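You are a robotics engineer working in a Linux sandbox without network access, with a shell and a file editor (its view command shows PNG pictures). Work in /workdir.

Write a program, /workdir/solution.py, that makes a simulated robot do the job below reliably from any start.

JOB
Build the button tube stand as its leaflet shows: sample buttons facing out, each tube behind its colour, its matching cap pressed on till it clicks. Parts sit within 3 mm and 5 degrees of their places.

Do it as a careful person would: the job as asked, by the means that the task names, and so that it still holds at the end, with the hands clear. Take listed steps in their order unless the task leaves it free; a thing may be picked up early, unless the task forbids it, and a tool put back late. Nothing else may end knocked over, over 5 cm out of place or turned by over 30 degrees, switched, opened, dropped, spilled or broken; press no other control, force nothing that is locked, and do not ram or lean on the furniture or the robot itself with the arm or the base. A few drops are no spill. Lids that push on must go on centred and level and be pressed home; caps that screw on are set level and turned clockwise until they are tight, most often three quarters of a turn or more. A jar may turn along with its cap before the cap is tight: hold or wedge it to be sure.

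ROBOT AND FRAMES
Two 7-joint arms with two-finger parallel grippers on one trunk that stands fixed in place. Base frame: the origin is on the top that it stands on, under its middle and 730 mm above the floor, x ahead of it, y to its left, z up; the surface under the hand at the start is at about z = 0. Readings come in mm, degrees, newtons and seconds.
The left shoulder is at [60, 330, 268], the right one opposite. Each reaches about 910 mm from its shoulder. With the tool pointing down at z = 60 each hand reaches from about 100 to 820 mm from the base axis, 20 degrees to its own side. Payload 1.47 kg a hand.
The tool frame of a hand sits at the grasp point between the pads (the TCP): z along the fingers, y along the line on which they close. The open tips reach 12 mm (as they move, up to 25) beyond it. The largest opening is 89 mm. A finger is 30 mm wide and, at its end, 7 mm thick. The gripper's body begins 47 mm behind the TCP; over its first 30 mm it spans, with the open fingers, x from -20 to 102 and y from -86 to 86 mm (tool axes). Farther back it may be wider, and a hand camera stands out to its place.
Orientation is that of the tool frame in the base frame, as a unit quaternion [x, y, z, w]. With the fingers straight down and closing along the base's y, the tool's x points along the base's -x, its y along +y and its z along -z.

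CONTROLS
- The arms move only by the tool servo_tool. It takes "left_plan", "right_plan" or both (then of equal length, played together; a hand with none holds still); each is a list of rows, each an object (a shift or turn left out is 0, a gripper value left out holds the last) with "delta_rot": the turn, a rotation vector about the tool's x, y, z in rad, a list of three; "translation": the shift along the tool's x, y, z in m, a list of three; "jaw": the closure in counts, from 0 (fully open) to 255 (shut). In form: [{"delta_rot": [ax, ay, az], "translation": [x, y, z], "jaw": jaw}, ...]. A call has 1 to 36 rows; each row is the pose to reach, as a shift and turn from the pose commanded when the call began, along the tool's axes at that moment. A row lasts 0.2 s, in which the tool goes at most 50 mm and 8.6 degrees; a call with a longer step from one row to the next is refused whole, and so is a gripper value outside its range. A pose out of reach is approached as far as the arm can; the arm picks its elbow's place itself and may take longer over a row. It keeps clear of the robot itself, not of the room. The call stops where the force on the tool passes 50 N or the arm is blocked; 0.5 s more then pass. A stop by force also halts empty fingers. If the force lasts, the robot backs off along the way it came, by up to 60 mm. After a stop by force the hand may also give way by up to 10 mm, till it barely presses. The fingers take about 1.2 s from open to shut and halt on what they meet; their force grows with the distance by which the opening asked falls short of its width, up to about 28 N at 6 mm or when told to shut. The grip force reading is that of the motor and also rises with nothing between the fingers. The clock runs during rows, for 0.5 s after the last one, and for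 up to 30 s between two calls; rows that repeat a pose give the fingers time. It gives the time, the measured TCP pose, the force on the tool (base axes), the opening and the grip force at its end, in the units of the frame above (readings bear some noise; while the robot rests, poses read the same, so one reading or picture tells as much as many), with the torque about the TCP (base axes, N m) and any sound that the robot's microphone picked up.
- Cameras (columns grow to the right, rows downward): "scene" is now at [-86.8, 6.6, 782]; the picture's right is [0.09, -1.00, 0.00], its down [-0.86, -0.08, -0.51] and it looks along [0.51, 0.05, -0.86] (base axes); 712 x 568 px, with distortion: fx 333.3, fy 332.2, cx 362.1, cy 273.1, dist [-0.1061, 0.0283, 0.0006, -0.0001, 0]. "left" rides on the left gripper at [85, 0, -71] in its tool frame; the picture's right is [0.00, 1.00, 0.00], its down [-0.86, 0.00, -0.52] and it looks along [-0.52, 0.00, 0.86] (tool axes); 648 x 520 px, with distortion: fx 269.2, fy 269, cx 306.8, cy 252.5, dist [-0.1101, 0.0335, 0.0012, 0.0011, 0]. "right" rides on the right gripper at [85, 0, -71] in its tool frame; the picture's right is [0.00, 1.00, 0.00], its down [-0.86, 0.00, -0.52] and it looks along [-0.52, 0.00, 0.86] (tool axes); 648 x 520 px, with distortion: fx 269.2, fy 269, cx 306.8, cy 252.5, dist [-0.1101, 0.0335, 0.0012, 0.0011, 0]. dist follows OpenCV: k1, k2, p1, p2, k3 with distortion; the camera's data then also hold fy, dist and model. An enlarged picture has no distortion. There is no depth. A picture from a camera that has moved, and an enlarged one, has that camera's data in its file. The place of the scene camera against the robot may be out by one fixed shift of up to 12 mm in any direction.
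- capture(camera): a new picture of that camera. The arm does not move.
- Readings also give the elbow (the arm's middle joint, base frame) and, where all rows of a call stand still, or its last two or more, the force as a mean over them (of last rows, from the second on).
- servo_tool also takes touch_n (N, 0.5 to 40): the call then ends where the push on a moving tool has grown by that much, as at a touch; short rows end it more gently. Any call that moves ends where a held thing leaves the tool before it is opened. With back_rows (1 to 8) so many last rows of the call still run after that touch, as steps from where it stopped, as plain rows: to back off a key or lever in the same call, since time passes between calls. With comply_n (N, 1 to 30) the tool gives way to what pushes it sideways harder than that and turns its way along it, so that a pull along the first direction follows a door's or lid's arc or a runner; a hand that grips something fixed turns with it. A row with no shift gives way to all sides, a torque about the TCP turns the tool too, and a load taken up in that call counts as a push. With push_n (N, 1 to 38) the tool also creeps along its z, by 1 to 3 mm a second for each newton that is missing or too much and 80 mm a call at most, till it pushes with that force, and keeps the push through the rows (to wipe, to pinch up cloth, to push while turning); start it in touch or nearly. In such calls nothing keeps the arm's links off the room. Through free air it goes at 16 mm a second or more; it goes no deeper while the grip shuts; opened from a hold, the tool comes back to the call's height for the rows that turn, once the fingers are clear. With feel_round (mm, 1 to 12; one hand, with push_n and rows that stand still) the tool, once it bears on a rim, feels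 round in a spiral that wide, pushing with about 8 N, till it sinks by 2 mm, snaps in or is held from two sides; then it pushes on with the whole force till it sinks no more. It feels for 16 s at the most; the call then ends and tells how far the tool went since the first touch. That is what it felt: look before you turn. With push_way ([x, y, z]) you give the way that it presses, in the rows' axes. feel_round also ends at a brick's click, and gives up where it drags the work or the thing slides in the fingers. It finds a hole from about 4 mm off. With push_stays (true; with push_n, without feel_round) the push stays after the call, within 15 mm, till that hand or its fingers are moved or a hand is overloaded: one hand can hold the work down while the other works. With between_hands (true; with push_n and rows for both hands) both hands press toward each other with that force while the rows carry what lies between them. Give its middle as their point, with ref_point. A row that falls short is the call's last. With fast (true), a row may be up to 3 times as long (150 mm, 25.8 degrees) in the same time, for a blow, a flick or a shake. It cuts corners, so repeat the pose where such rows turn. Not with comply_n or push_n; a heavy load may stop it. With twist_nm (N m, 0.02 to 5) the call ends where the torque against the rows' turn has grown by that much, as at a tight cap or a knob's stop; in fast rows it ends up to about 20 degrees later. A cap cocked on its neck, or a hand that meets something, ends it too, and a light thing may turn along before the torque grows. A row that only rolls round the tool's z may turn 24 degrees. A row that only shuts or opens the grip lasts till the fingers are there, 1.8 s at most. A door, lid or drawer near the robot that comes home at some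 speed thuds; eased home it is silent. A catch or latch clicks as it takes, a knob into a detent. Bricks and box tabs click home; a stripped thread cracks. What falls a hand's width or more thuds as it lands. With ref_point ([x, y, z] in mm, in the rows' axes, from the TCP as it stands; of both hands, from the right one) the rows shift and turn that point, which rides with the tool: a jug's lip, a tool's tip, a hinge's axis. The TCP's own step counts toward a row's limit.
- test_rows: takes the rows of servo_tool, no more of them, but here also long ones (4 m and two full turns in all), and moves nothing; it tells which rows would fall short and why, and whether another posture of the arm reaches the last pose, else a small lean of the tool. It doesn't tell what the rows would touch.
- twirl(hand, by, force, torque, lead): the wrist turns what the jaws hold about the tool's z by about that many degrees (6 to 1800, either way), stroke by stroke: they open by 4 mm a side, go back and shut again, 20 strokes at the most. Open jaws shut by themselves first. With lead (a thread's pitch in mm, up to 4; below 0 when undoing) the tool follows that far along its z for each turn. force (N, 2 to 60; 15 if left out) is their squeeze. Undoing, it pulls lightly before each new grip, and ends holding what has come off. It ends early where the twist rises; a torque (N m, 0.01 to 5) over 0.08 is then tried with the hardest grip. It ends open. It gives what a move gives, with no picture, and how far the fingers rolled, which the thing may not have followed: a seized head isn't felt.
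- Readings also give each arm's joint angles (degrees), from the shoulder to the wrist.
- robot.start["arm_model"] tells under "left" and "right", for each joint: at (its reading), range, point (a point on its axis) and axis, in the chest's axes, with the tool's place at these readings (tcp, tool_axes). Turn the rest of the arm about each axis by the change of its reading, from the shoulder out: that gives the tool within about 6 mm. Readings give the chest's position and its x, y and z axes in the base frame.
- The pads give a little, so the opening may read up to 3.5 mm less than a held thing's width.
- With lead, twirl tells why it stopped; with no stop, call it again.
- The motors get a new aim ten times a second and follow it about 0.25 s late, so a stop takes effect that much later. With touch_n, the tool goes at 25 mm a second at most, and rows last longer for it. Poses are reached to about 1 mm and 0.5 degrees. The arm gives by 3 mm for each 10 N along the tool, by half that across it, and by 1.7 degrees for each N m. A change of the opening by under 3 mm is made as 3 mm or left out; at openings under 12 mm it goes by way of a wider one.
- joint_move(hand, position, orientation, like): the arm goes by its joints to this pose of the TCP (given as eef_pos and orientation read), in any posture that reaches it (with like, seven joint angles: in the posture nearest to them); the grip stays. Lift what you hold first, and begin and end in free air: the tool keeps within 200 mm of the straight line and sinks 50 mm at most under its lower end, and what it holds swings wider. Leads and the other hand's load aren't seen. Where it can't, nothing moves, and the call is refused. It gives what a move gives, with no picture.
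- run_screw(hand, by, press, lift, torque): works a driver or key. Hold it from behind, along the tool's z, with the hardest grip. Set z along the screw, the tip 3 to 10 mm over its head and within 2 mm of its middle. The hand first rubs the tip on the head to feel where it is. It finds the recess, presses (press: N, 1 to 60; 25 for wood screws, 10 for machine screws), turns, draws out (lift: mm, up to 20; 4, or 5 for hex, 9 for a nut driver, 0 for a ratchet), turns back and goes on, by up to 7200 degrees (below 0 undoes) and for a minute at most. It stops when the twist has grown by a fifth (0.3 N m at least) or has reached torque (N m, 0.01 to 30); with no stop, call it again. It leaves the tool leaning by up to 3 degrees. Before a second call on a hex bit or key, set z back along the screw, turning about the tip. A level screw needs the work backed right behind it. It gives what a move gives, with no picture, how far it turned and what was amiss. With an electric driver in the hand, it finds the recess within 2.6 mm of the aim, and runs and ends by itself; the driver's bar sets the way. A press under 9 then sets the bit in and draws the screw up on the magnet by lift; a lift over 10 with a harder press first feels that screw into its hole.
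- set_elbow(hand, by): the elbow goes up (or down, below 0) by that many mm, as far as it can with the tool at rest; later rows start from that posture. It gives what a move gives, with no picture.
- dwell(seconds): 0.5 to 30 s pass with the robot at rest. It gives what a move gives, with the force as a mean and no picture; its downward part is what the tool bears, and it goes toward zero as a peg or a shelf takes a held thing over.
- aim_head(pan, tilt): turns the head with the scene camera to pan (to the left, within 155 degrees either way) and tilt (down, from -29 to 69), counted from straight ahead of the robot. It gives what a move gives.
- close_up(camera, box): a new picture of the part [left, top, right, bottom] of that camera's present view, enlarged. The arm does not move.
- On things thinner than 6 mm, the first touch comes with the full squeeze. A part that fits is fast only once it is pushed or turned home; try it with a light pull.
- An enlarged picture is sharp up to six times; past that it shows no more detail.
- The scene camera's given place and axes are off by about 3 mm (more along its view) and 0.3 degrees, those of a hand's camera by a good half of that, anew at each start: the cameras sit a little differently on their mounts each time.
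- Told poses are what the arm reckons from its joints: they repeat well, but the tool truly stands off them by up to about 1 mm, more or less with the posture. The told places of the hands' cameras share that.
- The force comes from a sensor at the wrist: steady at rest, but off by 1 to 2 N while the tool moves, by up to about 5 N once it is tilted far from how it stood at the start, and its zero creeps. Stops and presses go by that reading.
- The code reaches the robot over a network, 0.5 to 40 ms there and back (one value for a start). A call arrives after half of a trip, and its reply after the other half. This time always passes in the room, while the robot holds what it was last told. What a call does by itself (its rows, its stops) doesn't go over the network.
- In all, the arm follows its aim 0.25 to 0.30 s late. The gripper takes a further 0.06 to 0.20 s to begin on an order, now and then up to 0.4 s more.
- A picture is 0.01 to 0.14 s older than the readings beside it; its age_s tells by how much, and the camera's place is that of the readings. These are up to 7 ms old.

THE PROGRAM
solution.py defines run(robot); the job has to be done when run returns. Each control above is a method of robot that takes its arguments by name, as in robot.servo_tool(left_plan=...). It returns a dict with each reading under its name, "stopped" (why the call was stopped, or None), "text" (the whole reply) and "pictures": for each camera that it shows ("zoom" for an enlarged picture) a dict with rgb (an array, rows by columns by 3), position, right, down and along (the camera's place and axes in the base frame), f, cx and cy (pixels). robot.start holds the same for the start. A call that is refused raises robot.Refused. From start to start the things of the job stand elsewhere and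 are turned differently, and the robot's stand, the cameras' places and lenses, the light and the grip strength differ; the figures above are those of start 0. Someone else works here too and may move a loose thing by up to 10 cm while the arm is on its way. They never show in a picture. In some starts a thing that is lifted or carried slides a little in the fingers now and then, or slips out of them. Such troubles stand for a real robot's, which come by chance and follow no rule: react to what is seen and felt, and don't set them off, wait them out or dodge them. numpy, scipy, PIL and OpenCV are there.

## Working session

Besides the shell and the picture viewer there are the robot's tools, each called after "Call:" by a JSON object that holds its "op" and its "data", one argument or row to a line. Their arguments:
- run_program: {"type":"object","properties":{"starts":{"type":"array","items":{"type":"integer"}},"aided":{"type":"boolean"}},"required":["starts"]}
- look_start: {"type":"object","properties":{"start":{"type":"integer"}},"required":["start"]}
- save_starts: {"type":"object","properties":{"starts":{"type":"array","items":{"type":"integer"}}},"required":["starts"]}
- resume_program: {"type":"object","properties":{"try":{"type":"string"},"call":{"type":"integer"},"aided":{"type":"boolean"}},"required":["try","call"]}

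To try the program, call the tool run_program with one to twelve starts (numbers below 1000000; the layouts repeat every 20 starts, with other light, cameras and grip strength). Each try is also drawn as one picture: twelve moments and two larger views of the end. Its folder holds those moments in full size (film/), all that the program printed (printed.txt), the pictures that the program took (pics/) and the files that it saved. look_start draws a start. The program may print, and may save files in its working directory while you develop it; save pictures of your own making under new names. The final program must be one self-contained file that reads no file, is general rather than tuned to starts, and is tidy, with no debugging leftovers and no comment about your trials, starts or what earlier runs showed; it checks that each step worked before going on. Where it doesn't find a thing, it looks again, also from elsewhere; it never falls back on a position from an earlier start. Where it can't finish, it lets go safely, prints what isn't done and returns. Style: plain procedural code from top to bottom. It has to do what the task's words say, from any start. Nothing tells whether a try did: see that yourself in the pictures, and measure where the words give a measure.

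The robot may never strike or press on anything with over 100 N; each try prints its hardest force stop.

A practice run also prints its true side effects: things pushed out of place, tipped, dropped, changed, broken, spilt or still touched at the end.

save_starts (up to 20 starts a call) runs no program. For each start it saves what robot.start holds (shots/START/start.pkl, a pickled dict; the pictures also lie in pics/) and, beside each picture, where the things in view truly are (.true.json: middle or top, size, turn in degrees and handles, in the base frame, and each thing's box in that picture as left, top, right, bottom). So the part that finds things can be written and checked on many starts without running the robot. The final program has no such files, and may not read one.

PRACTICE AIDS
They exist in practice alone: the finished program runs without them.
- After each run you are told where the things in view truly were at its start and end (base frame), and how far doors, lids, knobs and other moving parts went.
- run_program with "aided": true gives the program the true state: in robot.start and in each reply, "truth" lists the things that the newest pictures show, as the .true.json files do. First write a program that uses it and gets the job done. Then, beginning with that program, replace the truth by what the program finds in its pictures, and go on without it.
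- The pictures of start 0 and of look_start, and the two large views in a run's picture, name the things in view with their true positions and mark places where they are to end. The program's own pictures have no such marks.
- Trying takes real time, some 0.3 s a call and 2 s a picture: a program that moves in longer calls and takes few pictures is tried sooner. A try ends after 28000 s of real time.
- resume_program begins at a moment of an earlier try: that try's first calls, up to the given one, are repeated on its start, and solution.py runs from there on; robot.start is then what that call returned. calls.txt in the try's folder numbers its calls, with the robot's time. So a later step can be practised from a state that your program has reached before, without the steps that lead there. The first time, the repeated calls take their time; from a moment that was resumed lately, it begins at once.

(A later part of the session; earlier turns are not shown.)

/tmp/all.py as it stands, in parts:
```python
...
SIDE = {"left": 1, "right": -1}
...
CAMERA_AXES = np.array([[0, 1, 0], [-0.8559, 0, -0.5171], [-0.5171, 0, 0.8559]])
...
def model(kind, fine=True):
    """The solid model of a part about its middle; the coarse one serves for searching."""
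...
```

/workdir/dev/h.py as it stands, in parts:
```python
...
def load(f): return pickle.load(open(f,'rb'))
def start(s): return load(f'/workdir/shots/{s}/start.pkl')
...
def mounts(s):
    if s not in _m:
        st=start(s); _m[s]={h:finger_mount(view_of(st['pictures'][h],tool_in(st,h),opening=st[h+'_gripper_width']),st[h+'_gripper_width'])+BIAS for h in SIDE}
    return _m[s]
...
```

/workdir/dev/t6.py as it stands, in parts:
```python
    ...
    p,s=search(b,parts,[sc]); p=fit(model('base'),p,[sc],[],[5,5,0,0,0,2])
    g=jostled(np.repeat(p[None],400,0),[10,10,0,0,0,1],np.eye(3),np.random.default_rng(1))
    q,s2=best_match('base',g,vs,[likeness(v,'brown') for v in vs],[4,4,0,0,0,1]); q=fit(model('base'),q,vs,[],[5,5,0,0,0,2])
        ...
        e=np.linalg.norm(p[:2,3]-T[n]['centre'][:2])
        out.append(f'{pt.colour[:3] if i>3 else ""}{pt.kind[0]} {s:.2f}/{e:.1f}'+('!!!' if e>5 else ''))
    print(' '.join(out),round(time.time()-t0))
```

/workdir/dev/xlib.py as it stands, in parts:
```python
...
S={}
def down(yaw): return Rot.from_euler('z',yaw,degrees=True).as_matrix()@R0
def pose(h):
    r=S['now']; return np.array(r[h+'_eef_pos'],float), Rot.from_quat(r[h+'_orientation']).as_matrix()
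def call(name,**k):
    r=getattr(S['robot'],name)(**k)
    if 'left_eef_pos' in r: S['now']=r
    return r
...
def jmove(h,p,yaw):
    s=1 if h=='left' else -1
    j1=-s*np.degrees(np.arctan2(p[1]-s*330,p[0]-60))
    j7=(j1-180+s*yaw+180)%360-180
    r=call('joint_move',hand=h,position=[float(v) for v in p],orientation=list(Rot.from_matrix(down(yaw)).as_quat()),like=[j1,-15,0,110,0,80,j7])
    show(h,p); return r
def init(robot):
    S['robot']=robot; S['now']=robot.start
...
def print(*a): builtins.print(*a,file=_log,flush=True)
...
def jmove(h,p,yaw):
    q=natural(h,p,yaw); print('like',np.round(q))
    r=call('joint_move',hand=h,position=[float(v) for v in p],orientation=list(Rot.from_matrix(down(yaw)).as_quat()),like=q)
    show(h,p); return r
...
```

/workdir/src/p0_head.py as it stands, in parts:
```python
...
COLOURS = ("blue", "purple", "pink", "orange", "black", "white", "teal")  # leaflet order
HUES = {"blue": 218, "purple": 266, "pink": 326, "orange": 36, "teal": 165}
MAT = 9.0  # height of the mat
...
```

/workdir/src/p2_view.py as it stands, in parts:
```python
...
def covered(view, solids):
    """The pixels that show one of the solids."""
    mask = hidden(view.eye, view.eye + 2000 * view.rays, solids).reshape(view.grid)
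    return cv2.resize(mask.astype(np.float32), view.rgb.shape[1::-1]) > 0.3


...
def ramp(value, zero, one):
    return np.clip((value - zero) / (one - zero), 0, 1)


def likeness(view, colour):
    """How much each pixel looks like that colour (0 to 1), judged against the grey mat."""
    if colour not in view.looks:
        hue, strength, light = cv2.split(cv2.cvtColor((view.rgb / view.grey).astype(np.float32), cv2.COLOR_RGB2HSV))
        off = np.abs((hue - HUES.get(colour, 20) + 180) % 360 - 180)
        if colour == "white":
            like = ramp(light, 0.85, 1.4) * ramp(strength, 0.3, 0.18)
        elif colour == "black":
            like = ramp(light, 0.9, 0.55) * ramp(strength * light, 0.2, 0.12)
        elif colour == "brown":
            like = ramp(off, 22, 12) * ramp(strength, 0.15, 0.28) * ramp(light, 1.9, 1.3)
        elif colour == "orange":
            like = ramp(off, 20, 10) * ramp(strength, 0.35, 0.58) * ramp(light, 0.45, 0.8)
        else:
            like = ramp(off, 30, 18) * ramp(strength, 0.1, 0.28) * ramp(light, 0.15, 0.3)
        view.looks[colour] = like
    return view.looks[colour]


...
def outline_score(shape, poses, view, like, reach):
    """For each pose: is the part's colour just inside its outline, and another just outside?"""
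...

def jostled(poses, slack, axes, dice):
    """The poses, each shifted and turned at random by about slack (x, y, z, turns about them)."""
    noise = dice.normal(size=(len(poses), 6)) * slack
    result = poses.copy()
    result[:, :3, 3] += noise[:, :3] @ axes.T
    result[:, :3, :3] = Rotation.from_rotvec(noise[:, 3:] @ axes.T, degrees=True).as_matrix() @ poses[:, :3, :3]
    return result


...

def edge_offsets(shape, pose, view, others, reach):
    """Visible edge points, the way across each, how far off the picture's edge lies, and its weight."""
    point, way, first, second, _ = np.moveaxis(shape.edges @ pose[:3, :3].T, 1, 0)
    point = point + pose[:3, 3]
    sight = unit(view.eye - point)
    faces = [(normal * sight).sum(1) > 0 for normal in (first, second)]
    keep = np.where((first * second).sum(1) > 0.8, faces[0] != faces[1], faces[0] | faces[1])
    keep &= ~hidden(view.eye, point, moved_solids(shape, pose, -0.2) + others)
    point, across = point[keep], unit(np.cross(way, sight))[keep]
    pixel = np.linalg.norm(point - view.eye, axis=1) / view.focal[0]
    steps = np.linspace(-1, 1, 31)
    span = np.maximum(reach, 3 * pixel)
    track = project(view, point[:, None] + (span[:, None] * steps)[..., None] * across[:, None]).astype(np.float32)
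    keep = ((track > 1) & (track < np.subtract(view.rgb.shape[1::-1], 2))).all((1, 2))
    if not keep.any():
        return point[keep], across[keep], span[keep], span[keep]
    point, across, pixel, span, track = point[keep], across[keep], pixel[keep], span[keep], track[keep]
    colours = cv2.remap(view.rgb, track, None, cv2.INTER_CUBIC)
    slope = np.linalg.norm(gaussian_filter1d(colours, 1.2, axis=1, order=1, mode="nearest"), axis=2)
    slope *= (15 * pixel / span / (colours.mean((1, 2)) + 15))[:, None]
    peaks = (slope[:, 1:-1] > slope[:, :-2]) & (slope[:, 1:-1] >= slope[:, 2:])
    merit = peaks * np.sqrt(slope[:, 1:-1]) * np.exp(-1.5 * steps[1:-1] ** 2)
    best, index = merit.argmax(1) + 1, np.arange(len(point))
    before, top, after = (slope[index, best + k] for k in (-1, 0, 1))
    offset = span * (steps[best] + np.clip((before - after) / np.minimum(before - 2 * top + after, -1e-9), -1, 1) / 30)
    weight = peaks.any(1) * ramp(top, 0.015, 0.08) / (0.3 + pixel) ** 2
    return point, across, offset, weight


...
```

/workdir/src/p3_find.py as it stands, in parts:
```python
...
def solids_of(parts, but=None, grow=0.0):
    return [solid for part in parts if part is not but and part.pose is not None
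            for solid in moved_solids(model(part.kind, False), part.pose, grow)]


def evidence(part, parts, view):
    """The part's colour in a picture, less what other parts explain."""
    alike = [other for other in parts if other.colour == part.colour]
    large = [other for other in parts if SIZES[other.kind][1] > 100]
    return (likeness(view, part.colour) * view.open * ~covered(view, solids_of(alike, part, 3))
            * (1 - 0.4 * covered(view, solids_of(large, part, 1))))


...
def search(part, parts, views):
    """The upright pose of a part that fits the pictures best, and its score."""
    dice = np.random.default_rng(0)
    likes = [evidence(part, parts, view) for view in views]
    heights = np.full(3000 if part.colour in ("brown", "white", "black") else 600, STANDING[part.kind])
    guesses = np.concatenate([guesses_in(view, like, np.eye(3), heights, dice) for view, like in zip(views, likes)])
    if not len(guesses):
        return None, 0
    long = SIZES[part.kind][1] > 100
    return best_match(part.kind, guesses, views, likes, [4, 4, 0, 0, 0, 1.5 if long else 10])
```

```bash
cd /workdir; python - <<'E'
s=open('src/p2_view.py').read()
s=s.replace('''        off = np.abs((hue - HUES.get(colour, 20) + 180) % 360 - 180)
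        if colour == "white":
            like = ramp(light, 0.85, 1.4) * ramp(strength, 0.3, 0.18)
''','''        off = np.abs((hue - HUES.get(colour, 0) + 180) % 360 - 180)
        if colour == "white":
            ivory = ramp(off, 55, 35) * ramp(strength, 0.025, 0.06) * ramp(light, 0.55, 0.8)
            like = np.maximum(0.8 * ivory, ramp(light, 1.1, 1.4)) * ramp(strength, 0.22, 0.14)
''').replace('''            like = ramp(off, 22, 12) * ramp(strength, 0.15, 0.28) * ramp(light, 1.9, 1.3)''','''            like = ramp(off, 22, 12) * ramp(strength, 0.15, 0.28) * ramp(light, 1.7, 1.2)''')
s=s.replace('''like = ramp(off, 20, 10) * ramp(strength, 0.35, 0.58) * ramp(light, 0.45, 0.8)''','''like = ramp(off, 16, 8) * ramp(strength, 0.3, 0.58) * ramp(light, 0.45, 0.8)''')
old=s[s.index("def jostled("):s.index("def edge_offsets(")]
new='''def jostled(poses, slack, dice):
    """The poses, shifted along and turned about some of their own axes by about slack."""
    noise = dice.normal(size=(len(poses), 6)) * slack * (dice.random((len(poses), 6)) < 0.6)
    steps = np.tile(np.eye(4), (len(poses), 1, 1))
    steps[:, :3, 3], steps[:, :3, :3] = noise[:, :3], Rotation.from_rotvec(noise[:, 3:], degrees=True).as_matrix()
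    return poses @ steps


def best_match(kind, guesses, views, likes, slack):
    """Breeds the guessed poses toward the one that fits the pictures best: (pose, score)."""
    dice = np.random.default_rng(0)
    poses = guesses
    for reach, scale in ((4, 1), (4, 1), (3, 1), (3, 0.7), (3, 0.5), (2.5, 0.3), (2, 0.2), (1.5, 0.1), (1.5, 0)):
        sums = [outline_score(model(kind, False), poses, view, like, reach) for view, like in zip(views, likes)]
        total, count = np.sum(sums, axis=0)
        scores = total / count
        poses = poses[np.argsort(-scores)[:max(8, int(50 * scale))]]
        young = jostled(np.repeat(poses, 400 // len(poses), 0), np.multiply(slack, scale), dice)
        poses = np.concatenate([poses, young])
    return poses[0], scores.max()


'''
s=s.replace(old,new)
open('src/p2_view.py','w').write(s)
s=open('src/p0_head.py').read()
s=s.replace('''"orange": 36, "teal": 165}''','''"orange": 32, "teal": 165, "white": 65, "brown": 20}''')
open('src/p0_head.py','w').write(s)
s=open('src/p3_find.py').read()
s=s.replace('''view.open * ~covered(view, solids_of(alike, part, 3))
            * (1 - 0.4 * covered(view, solids_of(large, part, 1))))''','''view.open * ~covered(view, solids_of(alike, part, 3))
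            * (1 - 0.4 * covered(view, solids_of(large, part, 1))) * (0.4 + 0.6 * ramp(view.on_mat, 0.05, 0.2)))''')
s=s.replace("[4, 4, 0, 0, 0, 1.5 if long else 10]","[4, 35, 0, 0, 0, 1.5] if long else [4, 4, 0, 0, 0, 15]")
open('src/p3_find.py','w').write(s)
E
cd dev; sed -i 's/jostled(np.repeat(p\[None\],400,0),\[10,10,0,0,0,1\],np.eye(3),/jostled(np.repeat(p[None],400,0),[12,12,0,0,0,1],/' t6.py; sed -i "s/+('!!!' if e>5 else '')/+(f'!!!{p[:2,3].round()-T[n][\"centre\"][:2]}' if e>6 else '')/" t6.py; python t6.py
```

```text
1 base 0.66 0.61 [0.25 0.4 ] -0.02 sh [-10.07   2.97  -1.17] p 0.64/0.8 e 0.49/0.6 e 0.46/0.2 s 0.67/3.1 blut 0.33/1.5 purt 0.42/0.8 pint 0.30/1.5 orat 0.29/0.7 blat 0.49/2.0 whit 0.32/2.1 teat 0.21/2.8 bluc 0.55/0.9 purc 0.56/0.4 pinc 0.49/1.7 orac 0.67/1.5 blac 0.70/1.1 whic 0.52/10.4!!![ 9. -4.] teac 0.66/1.2 7
10 base 0.64 0.63 [0.48 1.29] 0.12 sh [ 8.11 -5.5  -7.86] p 0.67/1.2 e 0.46/1.6 e 0.46/0.9 s 0.69/2.9 blut 0.34/1.8 purt 0.49/3.2 pint 0.32/1.4 orat 0.27/2.9 blat 0.50/1.5 whit 0.34/2.2 teat 0.25/3.5 bluc 0.61/2.3 purc 0.59/1.9 pinc 0.57/1.7 orac 0.73/1.4 blac 0.77/2.2 whic 0.53/1.1 teac 0.72/1.7 7
6 base 0.66 0.63 [ 1.42 -0.26] -0.11 sh [ -0.98 -14.04  -4.49] p 0.67/1.5 e 0.51/1.2 e 0.45/1.9 s 0.63/3.1 blut 0.35/0.7 purt 0.46/1.6 pint 0.33/0.2 orat 0.27/2.2 blat 0.47/0.9 whit 0.37/1.9 teat 0.22/0.9 bluc 0.61/2.0 purc 0.59/0.7 pinc 0.57/1.1 orac 0.74/0.9 blac 0.77/0.9 whic 0.49/1.2 teac 0.71/1.3 8
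11 base 0.66 0.64 [-0.11 -0.43] 0.23 sh [13.07  4.32 -1.12] p 0.67/0.2 e 0.49/0.1 e 0.50/1.0 s 0.64/7.9!!![ 2. -8.] blut 0.36/2.3 purt 0.51/2.1 pint 0.32/1.9 orat 0.28/2.6 blat 0.48/2.5 whit 0.33/0.6 teat 0.27/0.5 bluc 0.55/1.4 purc 0.55/1.2 pinc 0.54/1.6 orac 0.66/0.7 blac 0.71/18.9!!![  8. -17.] whic 0.50/0.2 teac 0.68/0.7 7
12 base 0.63 0.65 [0.69 0.76] 0.01 sh [-5.01 -2.78 -4.9 ] p 0.66/0.7 e 0.49/1.6 e 0.45/1.7 s 0.67/3.2 blut 0.36/1.7 purt 0.53/1.5 pint 0.31/1.1 orat 0.28/0.9 blat 0.48/0.7 whit 0.36/0.7 teat 0.27/1.5 bluc 0.60/0.9 purc 0.54/1.0 pinc 0.51/1.0 orac 0.61/0.7 blac 0.72/0.9 whic 0.47/1.3 teac 0.72/0.9 7
13 base 0.63 0.61 [1.06 0.35] 0.04 sh [ 9.52 -0.24  1.45] p 0.65/0.8 e 0.46/1.6 e 0.46/0.5 s 0.68/3.1 blut 0.37/1.9 purt 0.45/1.9 pint 0.32/1.4 orat 0.32/2.2 blat 0.53/1.8 whit 0.36/1.0 teat 0.22/2.9 bluc 0.54/1.6 purc 0.50/1.6 pinc 0.50/2.1 orac 0.64/1.8 blac 0.70/1.4 whic 0.48/2.3 teac 0.63/1.8 7
14 base 0.60 0.63 [ 1.35 -0.32] -0.02 sh [-11.3   -3.5   -6.52] p 0.62/1.7 e 0.45/0.9 e 0.40/3.8 s 0.56/3.9 blut 0.34/2.7 purt 0.39/3.6 pint 0.30/1.3 orat 0.32/1.6 blat 0.50/0.8 whit 0.37/1.4 teat 0.29/2.1 bluc 0.50/3.6 purc 0.48/2.8 pinc 0.44/1.4 orac 0.53/0.5 blac 0.67/19.4!!![12. 15.] whic 0.39/0.6 teac 0.63/2.8 7
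15 base 0.67 0.63 [1.39 0.99] -0.14 sh [-3.28  9.02  0.58] p 0.64/1.3 e 0.48/1.6 e 0.48/1.4 s 0.68/3.6 blut 0.37/0.1 purt 0.51/1.4 pint 0.34/0.3 orat 0.33/0.4 blat 0.56/1.2 whit 0.34/1.2 teat 0.26/1.7 bluc 0.60/1.7 purc 0.54/1.0 pinc 0.57/1.3 orac 0.68/0.9 blac 0.74/1.1 whic 0.49/1.6 teac 0.69/1.3 8
2 base 0.64 0.62 [-0.63  0.9 ] -0.01 sh [ -6.95 -10.02  -1.16] p 0.63/1.1 e 0.48/1.4 e 0.48/1.9 s 0.67/2.4 blut 0.39/3.0 purt 0.48/2.5 pint 0.33/2.9 orat 0.31/2.2 blat 0.54/3.0 whit 0.36/2.8 teat 0.25/2.5 bluc 0.58/2.0 purc 0.52/0.7 pinc 0.53/1.3 orac 0.73/1.3 blac 0.69/0.7 whic 0.53/1.4 teac 0.66/1.4 7
3 base 0.66 0.63 [-0.6   0.46] 0.14 sh [-2.3   2.56 -0.01] p 0.64/1.2 e 0.47/1.1 e 0.48/0.9 s 0.64/1.1 blut 0.38/1.8 purt 0.45/1.2 pint 0.30/1.4 orat 0.31/1.8 blat 0.55/2.6 whit 0.35/1.4 teat 0.23/1.1 bluc 0.57/1.5 purc 0.55/1.9 pinc 0.53/1.0 orac 0.74/1.1 blac 0.74/18.2!!![ 0. 18.] whic 0.53/11.0!!![  0. -11.] teac 0.59/2.0 7
4 base 0.65 0.61 [1.03 1.07] 0.19 sh [ 0.52 -5.51  0.89] p 0.65/0.9 e 0.50/1.3 e 0.49/1.1 s 0.67/3.4 blut 0.38/1.9 purt 0.52/1.4 pint 0.32/1.0 orat 0.33/1.9 blat 0.54/2.7 whit 0.35/1.5 teat 0.27/1.2 bluc 0.60/2.6 purc 0.59/1.9 pinc 0.58/2.1 orac 0.74/2.4 blac 0.74/2.5 whic 0.54/3.0 teac 0.69/2.0 7
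5 base 0.68 0.63 [1.53 1.7 ] 0.05 sh [  1.71 -10.37   1.09] p 0.65/1.8 e 0.47/2.2 e 0.48/1.2 s 0.59/4.0 blut 0.39/1.0 purt 0.46/1.2 pint 0.31/1.8 orat 0.27/1.1 blat 0.52/0.3 whit 0.34/2.7 teat 0.27/1.9 bluc 0.59/1.3 purc 0.56/2.1 pinc 0.59/1.9 orac 0.73/1.4 blac 0.75/1.8 whic 0.52/14.0!!![14. -2.] teac 0.70/2.0 7
7 base 0.66 0.63 [ 0.94 -0.1 ] -0.07 sh [ 6.76  3.1  -5.73] p 0.68/1.0 e 0.48/0.9 e 0.45/0.6 s 0.67/3.9 blut 0.37/1.9 purt 0.49/0.7 pint 0.33/1.0 orat 0.31/0.9 blat 0.50/1.3 whit 0.33/0.9 teat 0.27/0.6 bluc 0.59/1.2 purc 0.54/0.7 pinc 0.48/0.6 orac 0.62/0.6 blac 0.74/0.6 whic 0.45/0.7 teac 0.69/0.5 8
8 base 0.63 0.61 [-0.32  0.56] -0.08 sh [ 7.59  3.02 -2.78] p 0.61/0.7 e 0.46/1.7 e 0.48/2.5 s 0.58/9.0!!![1. 9.] blut 0.40/3.2 purt 0.47/2.1 pint 0.34/1.4 orat 0.30/3.2 blat 0.53/3.4 whit 0.36/2.4 teat 0.27/3.8 bluc 0.52/1.8 purc 0.43/1.8 pinc 0.43/1.2 orac 0.50/1.4 blac 0.64/16.3!!![16. -1.] whic 0.40/1.1 teac 0.59/0.4 7
9 base 0.67 0.61 [0.12 0.2 ] -0.07 sh [ 2.63  7.76 -1.07] p 0.68/0.1 e 0.48/0.2 e 0.48/0.5 s 0.70/3.0 blut 0.38/0.5 purt 0.48/0.8 pint 0.35/1.2 orat 0.39/1.0 blat 0.55/1.3 whit 0.40/0.5 teat 0.23/0.7 bluc 0.62/0.5 purc 0.60/0.1 pinc 0.57/0.4 orac 0.74/0.4 blac 0.76/15.7!!![-11.  11.] whic 0.55/0.5 teac 0.70/0.3 7
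```

```bash
cd /workdir; for f in runs/01[12]_start*/log.txt; do awk -v f=$f '/== pick/{n=$3" "$4" "$5} /RIM|NOT IN|no snap/{printf "%s[%s %s] ", "", n, $2} END{print " <"f}' $f; done | sed 's/left//g;s/right//g;s/button//g' | cut -c1-330; grep -n -A14 "== pick end0" runs/012_start3/log.txt | cut -c1-200
```

```text
[end0  0 11.0] [end1  0 11.799999999999997] [blue  tube 63.5] [purple  tube 12.299999999999997] [pink  tube 13.900000000000006] [orange  tube 63.19999999999999] [black  tube 13.799999999999997] [white  tube 63.5] [teal  tube 63.900000000000006] [black tube cap no]  <runs/011_start1/log.txt
[end1  0 11.400000000000006] [blue  tube 63.69999999999999] [purple  tube 64.1] [pink  tube 64.19999999999999] [orange  tube 63.79999999999998] [black  tube 64.10000000000002] [white  tube 63.900000000000006] [teal  tube 63.89999999999998] [orange tube cap ] [black tube cap no] [white tube cap no]  <runs/011_start10/log.txt
[pink tube cap ]  <runs/011_start6/log.txt
[end1  0 11.699999999999989] [purple  tube 12.600000000000009] [white  tube 11.900000000000006]  <runs/012_start11/log.txt
[end0  0 11.599999999999994] [sample strip  5.099999999999994] [sample strip  3.700000000000003] [sample strip  2.799999999999997] [blue  tube 12.5] [purple tube cap ]  <runs/012_start12/log.txt
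[holed plate  8.200000000000003]  <runs/012_start13/log.txt
[blue tube cap ]  <runs/012_start14/log.txt
[pink tube cap ] [teal tube cap ]  <runs/012_start15/log.txt
[end0  0 11.5] [end1  0 11.700000000000003] [holed plate  10.900000000000006] [orange tube cap ]  <runs/012_start2/log.txt
[pink  tube 11.800000000000011]  <runs/012_start3/log.txt
[orange tube cap ]  <runs/012_start4/log.txt
[pink tube cap ]  <runs/012_start5/log.txt
[end0  0 10.799999999999997] [end1  0 12.900000000000006] [end1  0 11.300000000000011] [end1  0 10.300000000000011] [blue tube cap ] [orange tube cap ]  <runs/012_start7/log.txt
[end0  0 11.0] [end1  0 12.0] [purple  tube 12.5] [purple tube cap ]  <runs/012_start8/log.txt
[blue  tube 13.399999999999991] [purple  tube 12.299999999999997]  <runs/012_start9/log.txt
13:== pick end0 right 0
14-r 19.8 [220. 245. 150.] at [223.3 245.9 146.8] [  0.46   0.12 179.66] F [-0.2, 0.1, -0.2] M [0.01, -0.02, 0.0] w 40.3 0.1 J [ 44  35  39  90 -24  64  89] E [ 182 -166  484]  
15-r 20.9 [220. 245. 115.] at [221.  244.2 115.6] [  -0.23    0.23 -179.77] F [0.2, 0.1, 0.1] M [0.0, 0.02, 0.0] w 40.3 0.1 J [ 44  36  38  93 -25  59  90] E [ 186 -162  479]  
16-r 23.0 [220. 245.  76.] at [219.6 244.7  75.7] [ -0.11   0.11 179.66] F [-0.1, 0.0, 0.0] M [0.0, -0.03, 0.0] w 40.3 0.0 J [ 46  40  35  95 -27  54  91] E [ 191 -151  466]  
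17-r 24.6  at [219.6 244.7  75.7] [ -0.11   0.11 179.66] F [-0.1, -0.1, 0.1] M [0.01, -0.01, 0.01] w 12.0 27.6 J [ 46  40  35  95 -27  54  91] E [ 191 -151  466]  
18-r 25.5 [220. 245. 108.] at [220.  245.3 107.9] [   0.34   -0.34 -179.77] F [-0.1, 0.0, -0.6] M [-0.01, -0.01, -0.01] w 12.0 28.0 J [ 45  37  37  93 -25  59  89] E [ 187 -158  475]  
19-r 26.9 [252.  153.  107.7] at [251.6 153.  107.5] [ -0.46  -0.   179.66] F [0.0, 0.1, -0.1] M [-0.02, -0.01, -0.01] w 12.0 27.4 J [ 30  23  41 115 -20  49  82] E [ 174 -225  522]  
20-   inhand at end0 [ 0.4   0.25 31.5 ] yaw -90.0 tilt 1
21-r 28.6  at [251.7 153.   86.7] [ -0.34  -0.   179.66] F [-0.1, -0.4, 0.8] M [-0.04, -0.03, 0.02] w 12.0 27.8 J [ 31  25  40 115 -22  46  84] E [ 181 -217  516] stopped in row 2 (right hand): the fo
22-r 30.0  at [251.7 153.   86.7] [ -0.34  -0.   179.66] F [0.2, -0.1, 0.0] M [0.03, 0.02, 0.0] w 40.0 0.1 J [ 31  25  40 115 -22  46  84] E [ 181 -217  516]  
23-r 31.3 [251.7 153.  155. ] at [252.1 152.7 155.3] [ -0.46   0.11 179.66] F [0.3, -0.1, -0.2] M [0.01, 0.04, 0.0] w 40.0 0.0 J [ 28  18  43 112 -15  55  79] E [ 155 -238  535]  
24-== pick end1 left 0
25-r 32.3 [252.1 152.7 220. ] at [251.7 153.3 219.8] [ -0.46  -0.   179.66] F [0.0, -0.1, -0.2] M [0.01, 0.0, -0.01] w 40.0 0.0 J [ 27  13  45 106 -10  64  76] E [ 135 -250  545]  
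26-like [ -27.  -41.    0.  135.    0.   86. -117.]
27-r 36.8 [ 300 -450  330] at [ 300.  -450.8  329.8] [ -0.16   0.   -90.  ] F [0.0, -0.1, 0.1] M [0.01, 0.0, -0.01] w 40.0 0.0 J [ -27  -41    0  135    0   86 -117] E [ -77 -259  523]  
```

```bash
cd /workdir/dev; cat > t9.py <<'E'
from h import *
for s in (2,3,7):
    O=[];A=[]
    for f in sorted(glob.glob(f'../runs/012_start{s}/*.pkl')):
        p=load(f)
        if p['cam']=='scene': continue
        ax=np.array([p[k] for k in('right','down','along')]); R=ax.T@CAMERA_AXES
        O.append((np.array(p['position'])-p['tcp'])@R); A.append(Rotation.from_matrix(R.T@p['R']).as_rotvec(degrees=True))
    O=np.array(O);A=np.array(A);print(s,O.mean(0),O.std(0),np.abs(O-O.mean(0)).max(0),A.mean(0),A.std(0), p.get('position'), mounts(s))
print(load('../runs/012_start2/002_survey.pkl')['position'],load('../runs/012_start2/002_survey.pkl')['right'])
E
python t9.py
```

```text
2 [ 85.14   0.53 -70.71] [1.   0.83 0.77] [1.62 1.99 1.22] [-0.01  0.1  -0.05] [0.06 0.07 0.05] [-87.    2.2 781.6] {'left': array([ 85.63,   0.64, -69.12]), 'right': array([ 86.23,  -0.88, -72.02])}
3 [ 84.59  -0.6  -70.78] [0.86 0.47 0.59] [1.33 1.32 1.14] [ 0.02  0.03 -0.09] [0.07 0.05 0.05] [-88.    0.5 780.6] {'left': array([ 83.61,   0.51, -69.92]), 'right': array([ 87.32,  -1.76, -71.52])}
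7 [ 85.37  -0.06 -70.1 ] [0.74 1.   0.63] [1.61 1.46 1.24] [ 0.02 -0.02 -0.05] [0.05 0.06 0.05] [-88.1 -19.5 782.9] {'left': array([ 85.8 ,   1.08, -72.26]), 'right': array([ 85.1 ,   0.86, -69.74])}
[433.7 279.3 370.9] [ 0. -1. -0.]
```

```bash
cd /workdir/dev; cat > t9.py <<'E'
from h import *
for s in (2,3,7):
  for cam in SIDE:
    O=[];A=[]
    for f in sorted(glob.glob(f'../runs/012_start{s}/*.pkl')):
        p=load(f)
        if p['cam']!=cam: continue
        ax=np.array([p[k] for k in('right','down','along')]); R=ax.T@CAMERA_AXES
        O.append((np.array(p['position'])-p['tcp'])@R); A.append(Rotation.from_matrix(R.T@p['R']).as_rotvec(degrees=True))
    O=np.array(O);A=np.array(A);print(s,cam,O.mean(0),O.std(0),np.abs(O-O.mean(0)).max(0),A.mean(0),A.std(0), mounts(s)[cam])
print(list(load('../runs/012_start2/002_survey.pkl')['along']))
E
python t9.py
```

```text
2 left [ 85.73   1.12 -71.33] [0.73 0.17 0.16] [2.16 0.32 0.39] [-0.01  0.12 -0.06] [0.06 0.06 0.04] [ 85.63   0.64 -69.12]
2 right [ 84.25  -0.36 -69.79] [0.64 0.61 0.14] [1.38 1.1  0.3 ] [-0.02  0.07 -0.05] [0.07 0.07 0.06] [ 86.23  -0.88 -72.02]
3 left [ 84.14  -0.83 -71.16] [0.61 0.22 0.14] [1.61 0.53 0.33] [ 0.02  0.04 -0.08] [0.06 0.05 0.05] [ 83.61   0.51 -69.92]
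3 right [ 85.61  -0.1  -69.93] [0.24 0.51 0.18] [0.41 0.81 0.29] [ 0.02  0.01 -0.11] [0.07 0.05 0.05] [ 87.32  -1.76 -71.52]
7 left [ 86.19  -1.   -71.01] [0.2  0.76 0.16] [0.5  1.9  0.34] [ 0.03 -0.01 -0.06] [0.04 0.05 0.04] [ 85.8    1.08 -72.26]
7 right [ 85.01   0.35 -69.7 ] [0.59 0.8  0.2 ] [1.25 1.6  0.52] [ 0.01 -0.02 -0.05] [0.06 0.06 0.05] [ 85.1    0.86 -69.74]
[np.float64(-0.5185), np.float64(-0.0012), np.float64(-0.855)]
```

```bash
cd /workdir/dev; cat > t9.py <<'E'
from h import *
s=7
for cam in SIDE:
    st=start(s); p=st['pictures'][cam]; ax=np.array([p[k] for k in('right','down','along')]); R=ax.T@CAMERA_AXES
    o=(np.array(p['position'])-st[cam+'_eef_pos'])@R; print(cam,o)
    for f in sorted(glob.glob(f'../runs/012_start{s}/*.pkl')):
        p=load(f)
        if p['cam']!=cam: continue
        ax=np.array([p[k] for k in('right','down','along')]); R=ax.T@CAMERA_AXES
        print(f[-26:],p['tcp'],np.array(p['position'])-R@o-p['tcp'],p.get('age_s'))
E
python t9.py; head -40 ../runs/012_start7/log.txt | cut -c1-140
```

```text
left [ 84.19  -1.02 -71.21]
/012_start7/002_survey.pkl [399.8 130.  300.1] [ 2.03 -1.92 -0.01] 0.035
blue_button_tube_hover.pkl [350.1 215.8 150.7] [ 1.53 -2.34 -0.5 ] 0.026
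rt7/014_blue_tube_over.pkl [ 306.1 -152.6  184.2] [ 0.21 -1.85 -0.18] 0.038
rple_button_tube_hover.pkl [479.2 145.5 150.4] [ 0.5  -1.93 -0.22] 0.023
7/016_purple_tube_over.pkl [ 307.1 -113.9  183.8] [ 0.22 -2.05  0.14] 0.035
pink_button_tube_hover.pkl [348.9  74.6 150.4] [ 0.34 -1.98 -0.14] 0.039
rt7/018_pink_tube_over.pkl [308.5 -73.7 183.4] [ 0.35 -1.89 -0.17] 0.021
ange_button_tube_hover.pkl [414.9 145.5 150.3] [ 0.19 -1.74 -0.33] 0.02
7/020_orange_tube_over.pkl [308.7 -32.9 182.8] [ 0.37 -2.15 -0.34] 0.024
teal_button_tube_hover.pkl [402.9 218.2 149.8] [ 0.19 -1.75 -0.14] 0.04
rt7/026_teal_tube_over.pkl [ 303.5 -192.9  184.2] [ 0.28 -2.1  -0.2 ] 0.021
right [ 85.94  -0.25 -69.65]
/012_start7/003_survey.pkl [ 399.7 -429.9  300.4] [-1.79 -0.44  0.14] 0.033
_start7/004_end0_hover.pkl [270.   95.2 149.3] [-1.83 -0.51  0.21] 0.039
2_start7/005_end0_over.pkl [302.9   2.7 108. ] [-1.81 -0.53  0.11] 0.034
_start7/006_end1_hover.pkl [ 270.2 -394.4  150.5] [-1.96 -0.59  0.11] 0.026
2_start7/007_end1_over.pkl [ 302.4 -304.   108.1] [-2.16 -0.64  0.3 ] 0.03
/008_holed_plate_hover.pkl [ 405.3 -149.9  149.7] [-0.99 -1.03  0.02] 0.02
_start7/009_plate_over.pkl [ 302.4 -155.2  116.8] [-0.82 -1.44  0.58] 0.037
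010_sample_strip_hover.pkl [ 488.6 -151.1  149.7] [-0.97 -1.1   0.14] 0.029
_start7/011_strip_over.pkl [ 255.5 -153.3  148.7] [-0.98 -1.06  0.42] 0.033
2_start7/012_strip_low.pkl [ 254.9 -153.9   96.7] [-0.71 -1.05  0.36] 0.043
lack_button_tube_hover.pkl [415.4  74.8 149.9] [-1.07  0.44  0.13] 0.023
t7/022_black_tube_over.pkl [ 302.3 -273.1  182.8] [-1.28  0.57 -0.11] 0.045
hite_button_tube_hover.pkl [350.3 145.6 149.6] [-1.32  0.25  0.05] 0.034
t7/024_white_tube_over.pkl [ 303.  -232.5  184. ] [-1.51  0.56  0.12] 0.026
27_blue_tube_cap_hover.pkl [ 479.7 -445.1  151.2] [-0.98  0.6  -0.08] 0.021
art7/028_blue_cap_over.pkl [ 305.2 -153.5  155.2] [-0.85  0.35 -0.18] 0.047
_purple_tube_cap_hover.pkl [ 415.8 -375.   149.5] [-1.09  0.4  -0.19] 0.029
t7/030_purple_cap_over.pkl [ 307.8 -113.5  154.7] [-1.12  0.53 -0.13] 0.035
31_pink_tube_cap_hover.pkl [ 414.5 -515.1  149.4] [-1.28  0.52 -0.19] 0.025
art7/032_pink_cap_over.pkl [307.9 -74.2 156.1] [-1.21  0.3   0.08] 0.04
_orange_tube_cap_hover.pkl [ 349.7 -444.4  149.3] [-0.96  0.44 -0.18] 0.021
t7/034_orange_cap_over.pkl [309.2 -32.8 153.8] [-1.11  0.58 -0.09] 0.043
35_teal_tube_cap_hover.pkl [ 349.5 -375.9  150.2] [-1.24  0.56  0.09] 0.042
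art7/036_teal_cap_over.pkl [ 304.3 -193.1  155.1] [-1.36  0.6  -0.05] 0.039
s/012_start7/037_final.pkl [ 305.7 -153.1  260.4] [-1.41 -0.2  -0.11] 0.019
like [ -27.  -41.    0.  135.    0.   86. -117.]
r 5.9 [ 300 -450  330] at [ 300.3 -450.2  329.5] [ -0.08  -0.24 -90.08] F [0.0, -0.1, -0.2] M [0.01, -0.01, 0.0] w 88.9 0.0 J [ -27  -41    
like [ -27.  -41.    0.  135.    0.   86. -117.]
l 8.4 [300 450 330] at [301.5 449.7 330.3] [-0.24 -0.08 89.92] F [0.0, 0.2, -0.3] M [-0.02, 0.01, 0.0] w 88.9 0.0 J [ -27  -41    0  135    
like [ 30. -16.   0. 122.   0.  74.  30.]
l 12.8 [400. 130. 300.] at [399.9 130.1 300. ] [  -0.11   -0.23 -180.  ] F [0.1, 0.3, -0.5] M [-0.03, 0.03, -0.01] w 88.9 0.1 J [ 29 -16   2
l 13.6 [400. 130. 300.] at [399.8 130.  300.1] [  0.     0.34 180.  ] F [0.0, -0.3, -0.4] M [0.03, 0.0, -0.01] w 88.9 0.0 J [ 29 -17   2 122
like [ -27.  -41.    0.  135.    0.   86. -117.]
l 17.2 [300 450 330] at [300.3 450.7 329.6] [ 0.08 -0.08 89.84] F [0.3, -0.1, -0.3] M [0.02, 0.04, 0.01] w 88.9 0.1 J [ -27  -41    0  135  
like [-16. -24.   0. 129.   0.  76. -16.]
r 19.9 [ 400. -430.  300.] at [ 399.5 -430.4  299.9] [  0.    -0.11 179.89] F [-0.4, 0.2, -0.1] M [-0.04, -0.06, 0.0] w 88.9 0.0 J [-16 -24 
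r 20.6 [ 400. -430.  300.] at [ 399.7 -429.9  300.4] [  0.    -0.11 180.  ] F [-0.2, -0.2, -0.2] M [0.03, -0.04, 0.0] w 88.9 0.1 J [-16 -24 
== pick end0 right 0
r 24.3 [270.  95. 150.] at [270.   95.2 149.3] [ -0.11   0.23 179.89] F [-0.3, 0.1, -0.1] M [-0.02, -0.04, 0.0] w 40.0 0.1 J [  4  13  62 12
r 25.2 [270.  95. 115.] at [269.8  94.8 114.4] [   0.23    0.23 -179.54] F [-0.1, 0.1, -0.1] M [-0.02, -0.02, 0.0] w 40.0 0.0 J [  8  18  58
r 27.3 [270.  95.  76.] at [270.1  94.8  76.4] [  0.11  -0.34 180.  ] F [-0.2, 0.5, 0.0] M [-0.07, -0.03, 0.01] w 40.0 0.2 J [ 12  23  52 12
r 28.6  at [270.   94.8  76.2] [  0.11  -0.34 180.  ] F [-0.3, 0.4, 0.2] M [-0.05, -0.03, 0.01] w 11.9 25.9 J [ 12  23  52 126 -26  43  82] 
r 29.7 [270.  95. 108.] at [270.1  94.9 108.4] [ -0.34   0.11 179.66] F [0.0, 0.3, -0.4] M [-0.06, -0.01, 0.0] w 11.9 26.0 J [  8  19  58 12
r 31.1 [302.    3.  108.2] at [302.9   2.7 108. ] [   0.      0.11 -179.66] F [0.0, -0.4, -0.2] M [0.04, 0.0, 0.0] w 11.9 25.8 J [-10   0  6
   inhand at end0 [ 0.03  0.7  31.  ] yaw -90.0 tilt 0
r 31.8 [302.    3.  108.2] at [301.3   3.1 107.9] [  0.11   0.11 179.66] F [-0.3, 0.3, -0.2] M [-0.04, -0.04, 0.0] w 11.9 26.1 J [-10   0  6
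r 32.5 [302.    3.  108.2] at [302.6   2.6 108.7] [  -0.     -0.34 -179.77] F [-0.3, 0.0, -0.1] M [-0.01, -0.05, 0.0] w 11.9 25.5 J [-10   0
r 33.9  at [302.9   3.5  98. ] [  -0.     -0.46 -179.66] F [-0.4, 0.2, 0.0] M [-0.03, -0.05, 0.0] w 11.9 26.2 J [-10   3  64 139  -4  40  56
   RIM 10.799999999999997
r 51.6  at [303.3   3.9  86.6] [ -0.34   0.11 178.85] F [2.1, 1.2, 6.3] M [0.04, 0.03, 0.08] w 11.9 25.9 J [ -7   6  61 140  -8  37  61] E [
r 53.4  at [303.2   3.9  86.6] [ -0.34  -0.   178.85] F [-0.3, 0.1, -0.1] M [-0.01, -0.04, 0.0] w 40.0 0.1 J [ -7   6  61 140  -8  37  61] E
r 54.7 [303.2   3.9 155. ] at [300.7   1.8 151.4] [ -0.11  -0.34 179.43] F [-0.2, -0.1, 0.3] M [0.01, -0.03, 0.0] w 40.0 0.1 J [ -6 -10  59 
== pick end1 right 0
r 57.4 [ 270. -395.  150.] at [ 270.2 -394.4  150.5] [   0.      0.23 -179.89] F [-0.2, 0.1, 0.0] M [-0.02, -0.03, 0.0] w 40.0 0.1 J [-19 -5
r 58.3 [ 270. -395.  115.] at [ 270.4 -395.2  115.4] [   0.11   -0.   -179.89] F [-0.5, 0.1, 0.4] M [-0.02, -0.08, 0.0] w 40.0 0.1 J [-19 -4
r 60.4 [ 270. -395.   76.] at [ 269.2 -395.4   75. ] [   0.11   -0.11 -179.89] F [-0.3, 0.3, 0.1] M [-0.04, -0.05, 0.0] w 40.0 0.1 J [-19 -3
r 61.9  at [ 269.5 -395.4   76.1] [   0.11   -0.   -179.89] F [-0.2, 0.1, 0.3] M [-0.02, -0.06, 0.0] w 11.9 26.1 J [-19 -38   2 177   2  41 
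r 63.0 [ 270. -395.  108.] at [ 270.5 -394.7  107.7] [  0.11  -0.11 179.66] F [-0.2, -0.3, 0.0] M [0.04, -0.03, -0.02] w 11.9 25.9 J [-19 -4
r 65.2 [ 302.  -303.   108.1] at [ 302.4 -304.   108.1] [  -0.23    0.   -179.89] F [-0.2, 0.0, -0.1] M [-0.01, -0.03, 0.0] w 11.9 25.6 J [ 
   inhand at end1 [ 0.6   0.13 31.1 ] yaw -90.0 tilt 1
r 65.9 [ 302.  -303.   108.1] at [ 301.6 -302.8  108.2] [  -0.11    0.   -179.89] F [-0.4, 0.1, 0.0] M [-0.02, -0.06, 0.0] w 11.9 26.1 J [ -
r 67.2  at [ 301.8 -302.8  100. ] [  -0.11    0.   -179.89] F [-0.5, 0.0, 0.8] M [-0.04, -0.02, -0.01] w 11.9 26.3 J [ -5 -36  14 171  12  4
   RIM 12.900000000000006
r 84.1  at [ 301.9 -305.1   98.6] [ -0.01   0.57 177.94] F [0.5, -0.7, 7.8] M [-0.04, -0.16, -0.02] w 11.9 25.7 J [ -5 -37  14 172  12  44  
r 85.0  at [ 300.1 -305.    98.4] [ -0.12   0.57 177.94] F [0.2, 0.7, 1.3] M [0.05, -0.05, -0.02] w 11.9 26.0 J [ -5 -37  14 172  12  45   0
```

```bash
cd /workdir; head -c 1500 runs/012_start7/calls.txt; echo; ls runs; tail -n 30 dev/e5.py | cut -c1-220
```

```text
1 5.9 s joint_move
2 8.4 s joint_move
3 8.4 s close_up
4 12.8 s joint_move
5 13.6 s servo_tool
6 13.6 s capture
7 17.2 s joint_move
8 19.9 s joint_move
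9 20.6 s servo_tool
10 20.6 s capture
11 24.3 s servo_tool
12 24.3 s close_up
13 25.2 s servo_tool
14 27.3 s servo_tool
15 28.6 s servo_tool
16 29.7 s servo_tool
17 31.1 s servo_tool
18 31.1 s close_up
19 31.8 s servo_tool
20 32.5 s servo_tool
21 33.9 s servo_tool
22 51.6 s servo_tool
23 53.4 s servo_tool
24 54.7 s servo_tool
25 57.4 s servo_tool
26 57.4 s close_up
27 58.3 s servo_tool
28 60.4 s servo_tool
29 61.9 s servo_tool
30 63.0 s servo_tool
31 65.2 s servo_tool
32 65.2 s close_up
33 65.9 s servo_tool
34 67.2 s servo_tool
35 84.1 s servo_tool
36 85.0 s servo_tool
37 102.1 s servo_tool
38 103.1 s servo_tool
39 112.0 s servo_tool
40 113.9 s servo_tool
41 115.2 s servo_tool
42 118.2 s servo_tool
43 118.2 s close_up
44 119.1 s servo_tool
45 121.2 s servo_tool
46 123.1 s servo_tool
47 124.6 s servo_tool
48 126.3 s servo_tool
49 126.3 s capture
50 128.3 s servo_tool
51 129.4 s servo_tool
52 130.7 s servo_tool
53 132.4 s servo_tool
54 132.4 s close_up
55 133.4 s servo_tool
56 135.3 s servo_tool
57 136.6 s servo_tool
58 138.1 s servo_tool
59 140.8 s servo_tool
60 140.8 s capture
61 142.2 s servo_tool
62 142.9 s servo_tool
63 142.9 s capture
64 144.2 s servo_tool
65 144.9 s servo_tool
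66 145.8 s servo_tool
67 146.8 s servo_tool
68 148.3 s servo_tool
69 149.8 s servo_tool
70 150.7 s servo_tool
71 152.8 s joint_move
72 155.6 s join
002_start0
003_start6
004_start0
005_start0
006_start0
007_start0
008_start0
009_start0
011_start1
011_start10
011_start6
012_start11
012_start12
012_start13
012_start14
012_start15
012_start2
012_start3
012_start4
012_start5
012_start7
012_start8
012_start9
def run(robot):
    init(robot)
    h='left'
    move(h,[355,0,120],90,jaw=cnt(68))
    move(h,[355,0,39],90,touch_n=8)
    jaw(h,255)
    move(h,[355,0,125],90,step=15)
    snap(h,'pl_a')
    move(h,[251,-1,112],90,step=20)
    snap(h,'pl_b')
    snap('scene','pl_s',[295,255,465,360])
    r=move(h,[251,-1,85],90,touch_n=8); full(r)
    snap(h,'pl_c')
    jaw(h,cnt(68))
    move(h,[251,0,150],90)
    truth(h,'')
    move(h,[437,0,130],90,jaw=cnt(30))
    move(h,[437,0,56],90,touch_n=8)
    jaw(h,255)
    snap(h,'st_a')
    move(h,[437,0,150],90,step=15)
    snap('scene','st_s0',[320,200,450,280])
    move(h,[202.5,-1,150],90,step=20)
    move(h,[202.5,-1,90],90,touch_n=5)
    snap(h,'st_b')
    snap('scene','st_s',[295,255,465,360])
```

```bash
cd /workdir; cp solution.py dev/baseline_solution.py; cat > dev/e7.py <<'E'
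def rel(h,d,n=1,hold=0,**k):
    p,R=pose(h); d=down(S['yaw']).T@np.array(d,float)
    rows=[{'translation':list(d*min(i+1,n)/n/1000)} for i in range(n+hold)]
    call('servo_tool',**{h+'_plan':rows},**k); S['cmd']=S['cmd']+down(S['yaw'])@d
    q,Rm=pose(h); e=Rot.from_matrix(Rm@down(S['yaw']).T).as_rotvec(degrees=True)
    print(np.round(down(S['yaw'])@d,1),k,hold,'err',q-S['cmd'],e)
def run(robot):
    init(robot)
    for h,p,yaw in(('right',[300,0,200],180),('left',[260,80,220],90)):
        S['yaw']=yaw; S['cmd']=np.array(p,float); jmove(h,p,yaw)
        rel(h,[0,0,0]); rel(h,[0,0,0],hold=5)
        for i in range(2):
            rel(h,[0,0,-30],2); rel(h,[0,0,0]); rel(h,[0,0,-5],touch_n=5); rel(h,[0,0,-3],3,touch_n=5); rel(h,[0,0,-3],3,touch_n=5); rel(h,[0,0,-9],9,touch_n=5); rel(h,[0,0,50],2,hold=4)
        for d in([.3,0,0],[.3,0,0],[.3,0,0],[-.3,0,0],[-.3,0,0],[-.3,0,0],[0,.5,0],[0,.5,0],[0,-.5,0],[0,-.5,0]): rel(h,d)
        rel(h,[0,-200,0],5); rel(h,[0,0,0]); rel(h,[0,200,0],5); rel(h,[0,0,0])
        jmove(h,[300,450 if h=='left' else -450,330],90 if h=='left' else 270)
E
cat dev/xlib.py dev/e7.py > solution.py
```

```text
(no output)
```

Call:
{"op": "run_program", "data": {
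  "starts": [0]
}}

```text
start 0: the program ran to its end; ended at 84 s after 64 calls; force stops 0; side effects: none; picture: runs/013_start0/film.png
truly, at the start (base frame, mm): holed plate middle [355.0, 0.0, 26.0], turned -90.0 degrees; sample strip middle [438.0, 0.0, 31.0], turned -90.0 degrees; end piece middle [220.0, 245.0, 45.0], turned -90.0 degrees; end piece middle [220.0, -245.0, 45.0], turned -90.0 degrees; orange button tube middle [365.0, 295.0, 54.0], turned -90.0 degrees; pink button tube middle [300.0, 225.0, 54.0], turned -90.0 degrees; purple button tube middle [430.0, 295.0, 54.0], turned -90.0 degrees; blue button tube middle [300.0, 365.0, 54.0], turned -90.0 degrees; teal button tube middle [365.0, 365.0, 54.0], turned -90.0 degrees; white button tube middle [300.0, 295.0, 54.0], turned -90.0 degrees; black button tube middle [365.0, 225.0, 54.0], turned -90.0 degrees; orange tube cap middle [300.0, -295.0, 19.0], turned -90.0 degrees; pink tube cap middle [384.0, -365.0, 19.0], turned 150.0 degrees; purple tube cap middle [365.0, -225.0, 19.0], turned -90.0 degrees; blue tube cap middle [433.0, -277.0, 19.0], turned 91.0 degrees; teal tube cap middle [300.0, -225.0, 19.0], turned -90.0 degrees
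truly, at the end (base frame, mm): holed plate middle [355.0, 0.0, 26.0], turned -90.0 degrees; sample strip middle [438.0, 0.0, 31.0], turned -90.0 degrees; end piece middle [220.0, 245.0, 45.0], turned -90.0 degrees; end piece middle [220.0, -245.0, 45.0], turned -90.0 degrees; orange button tube middle [365.0, 295.0, 54.0], turned -90.0 degrees; pink button tube middle [300.0, 225.0, 54.0], turned -90.0 degrees; purple button tube middle [430.0, 295.0, 54.0], turned -90.0 degrees; blue button tube middle [300.0, 365.0, 54.0], turned -90.0 degrees; teal button tube middle [365.0, 365.0, 54.0], turned -90.0 degrees; white button tube middle [300.0, 295.0, 54.0], turned -90.0 degrees; black button tube middle [365.0, 225.0, 54.0], turned -90.0 degrees; orange tube cap middle [300.0, -295.0, 19.0], turned -90.0 degrees; pink tube cap middle [384.0, -365.0, 19.0], turned 150.0 degrees; purple tube cap middle [365.0, -225.0, 19.0], turned -90.0 degrees; blue tube cap middle [433.0, -277.0, 19.0], turned 91.0 degrees; teal tube cap middle [300.0, -225.0, 19.0], turned -90.0 degrees
```

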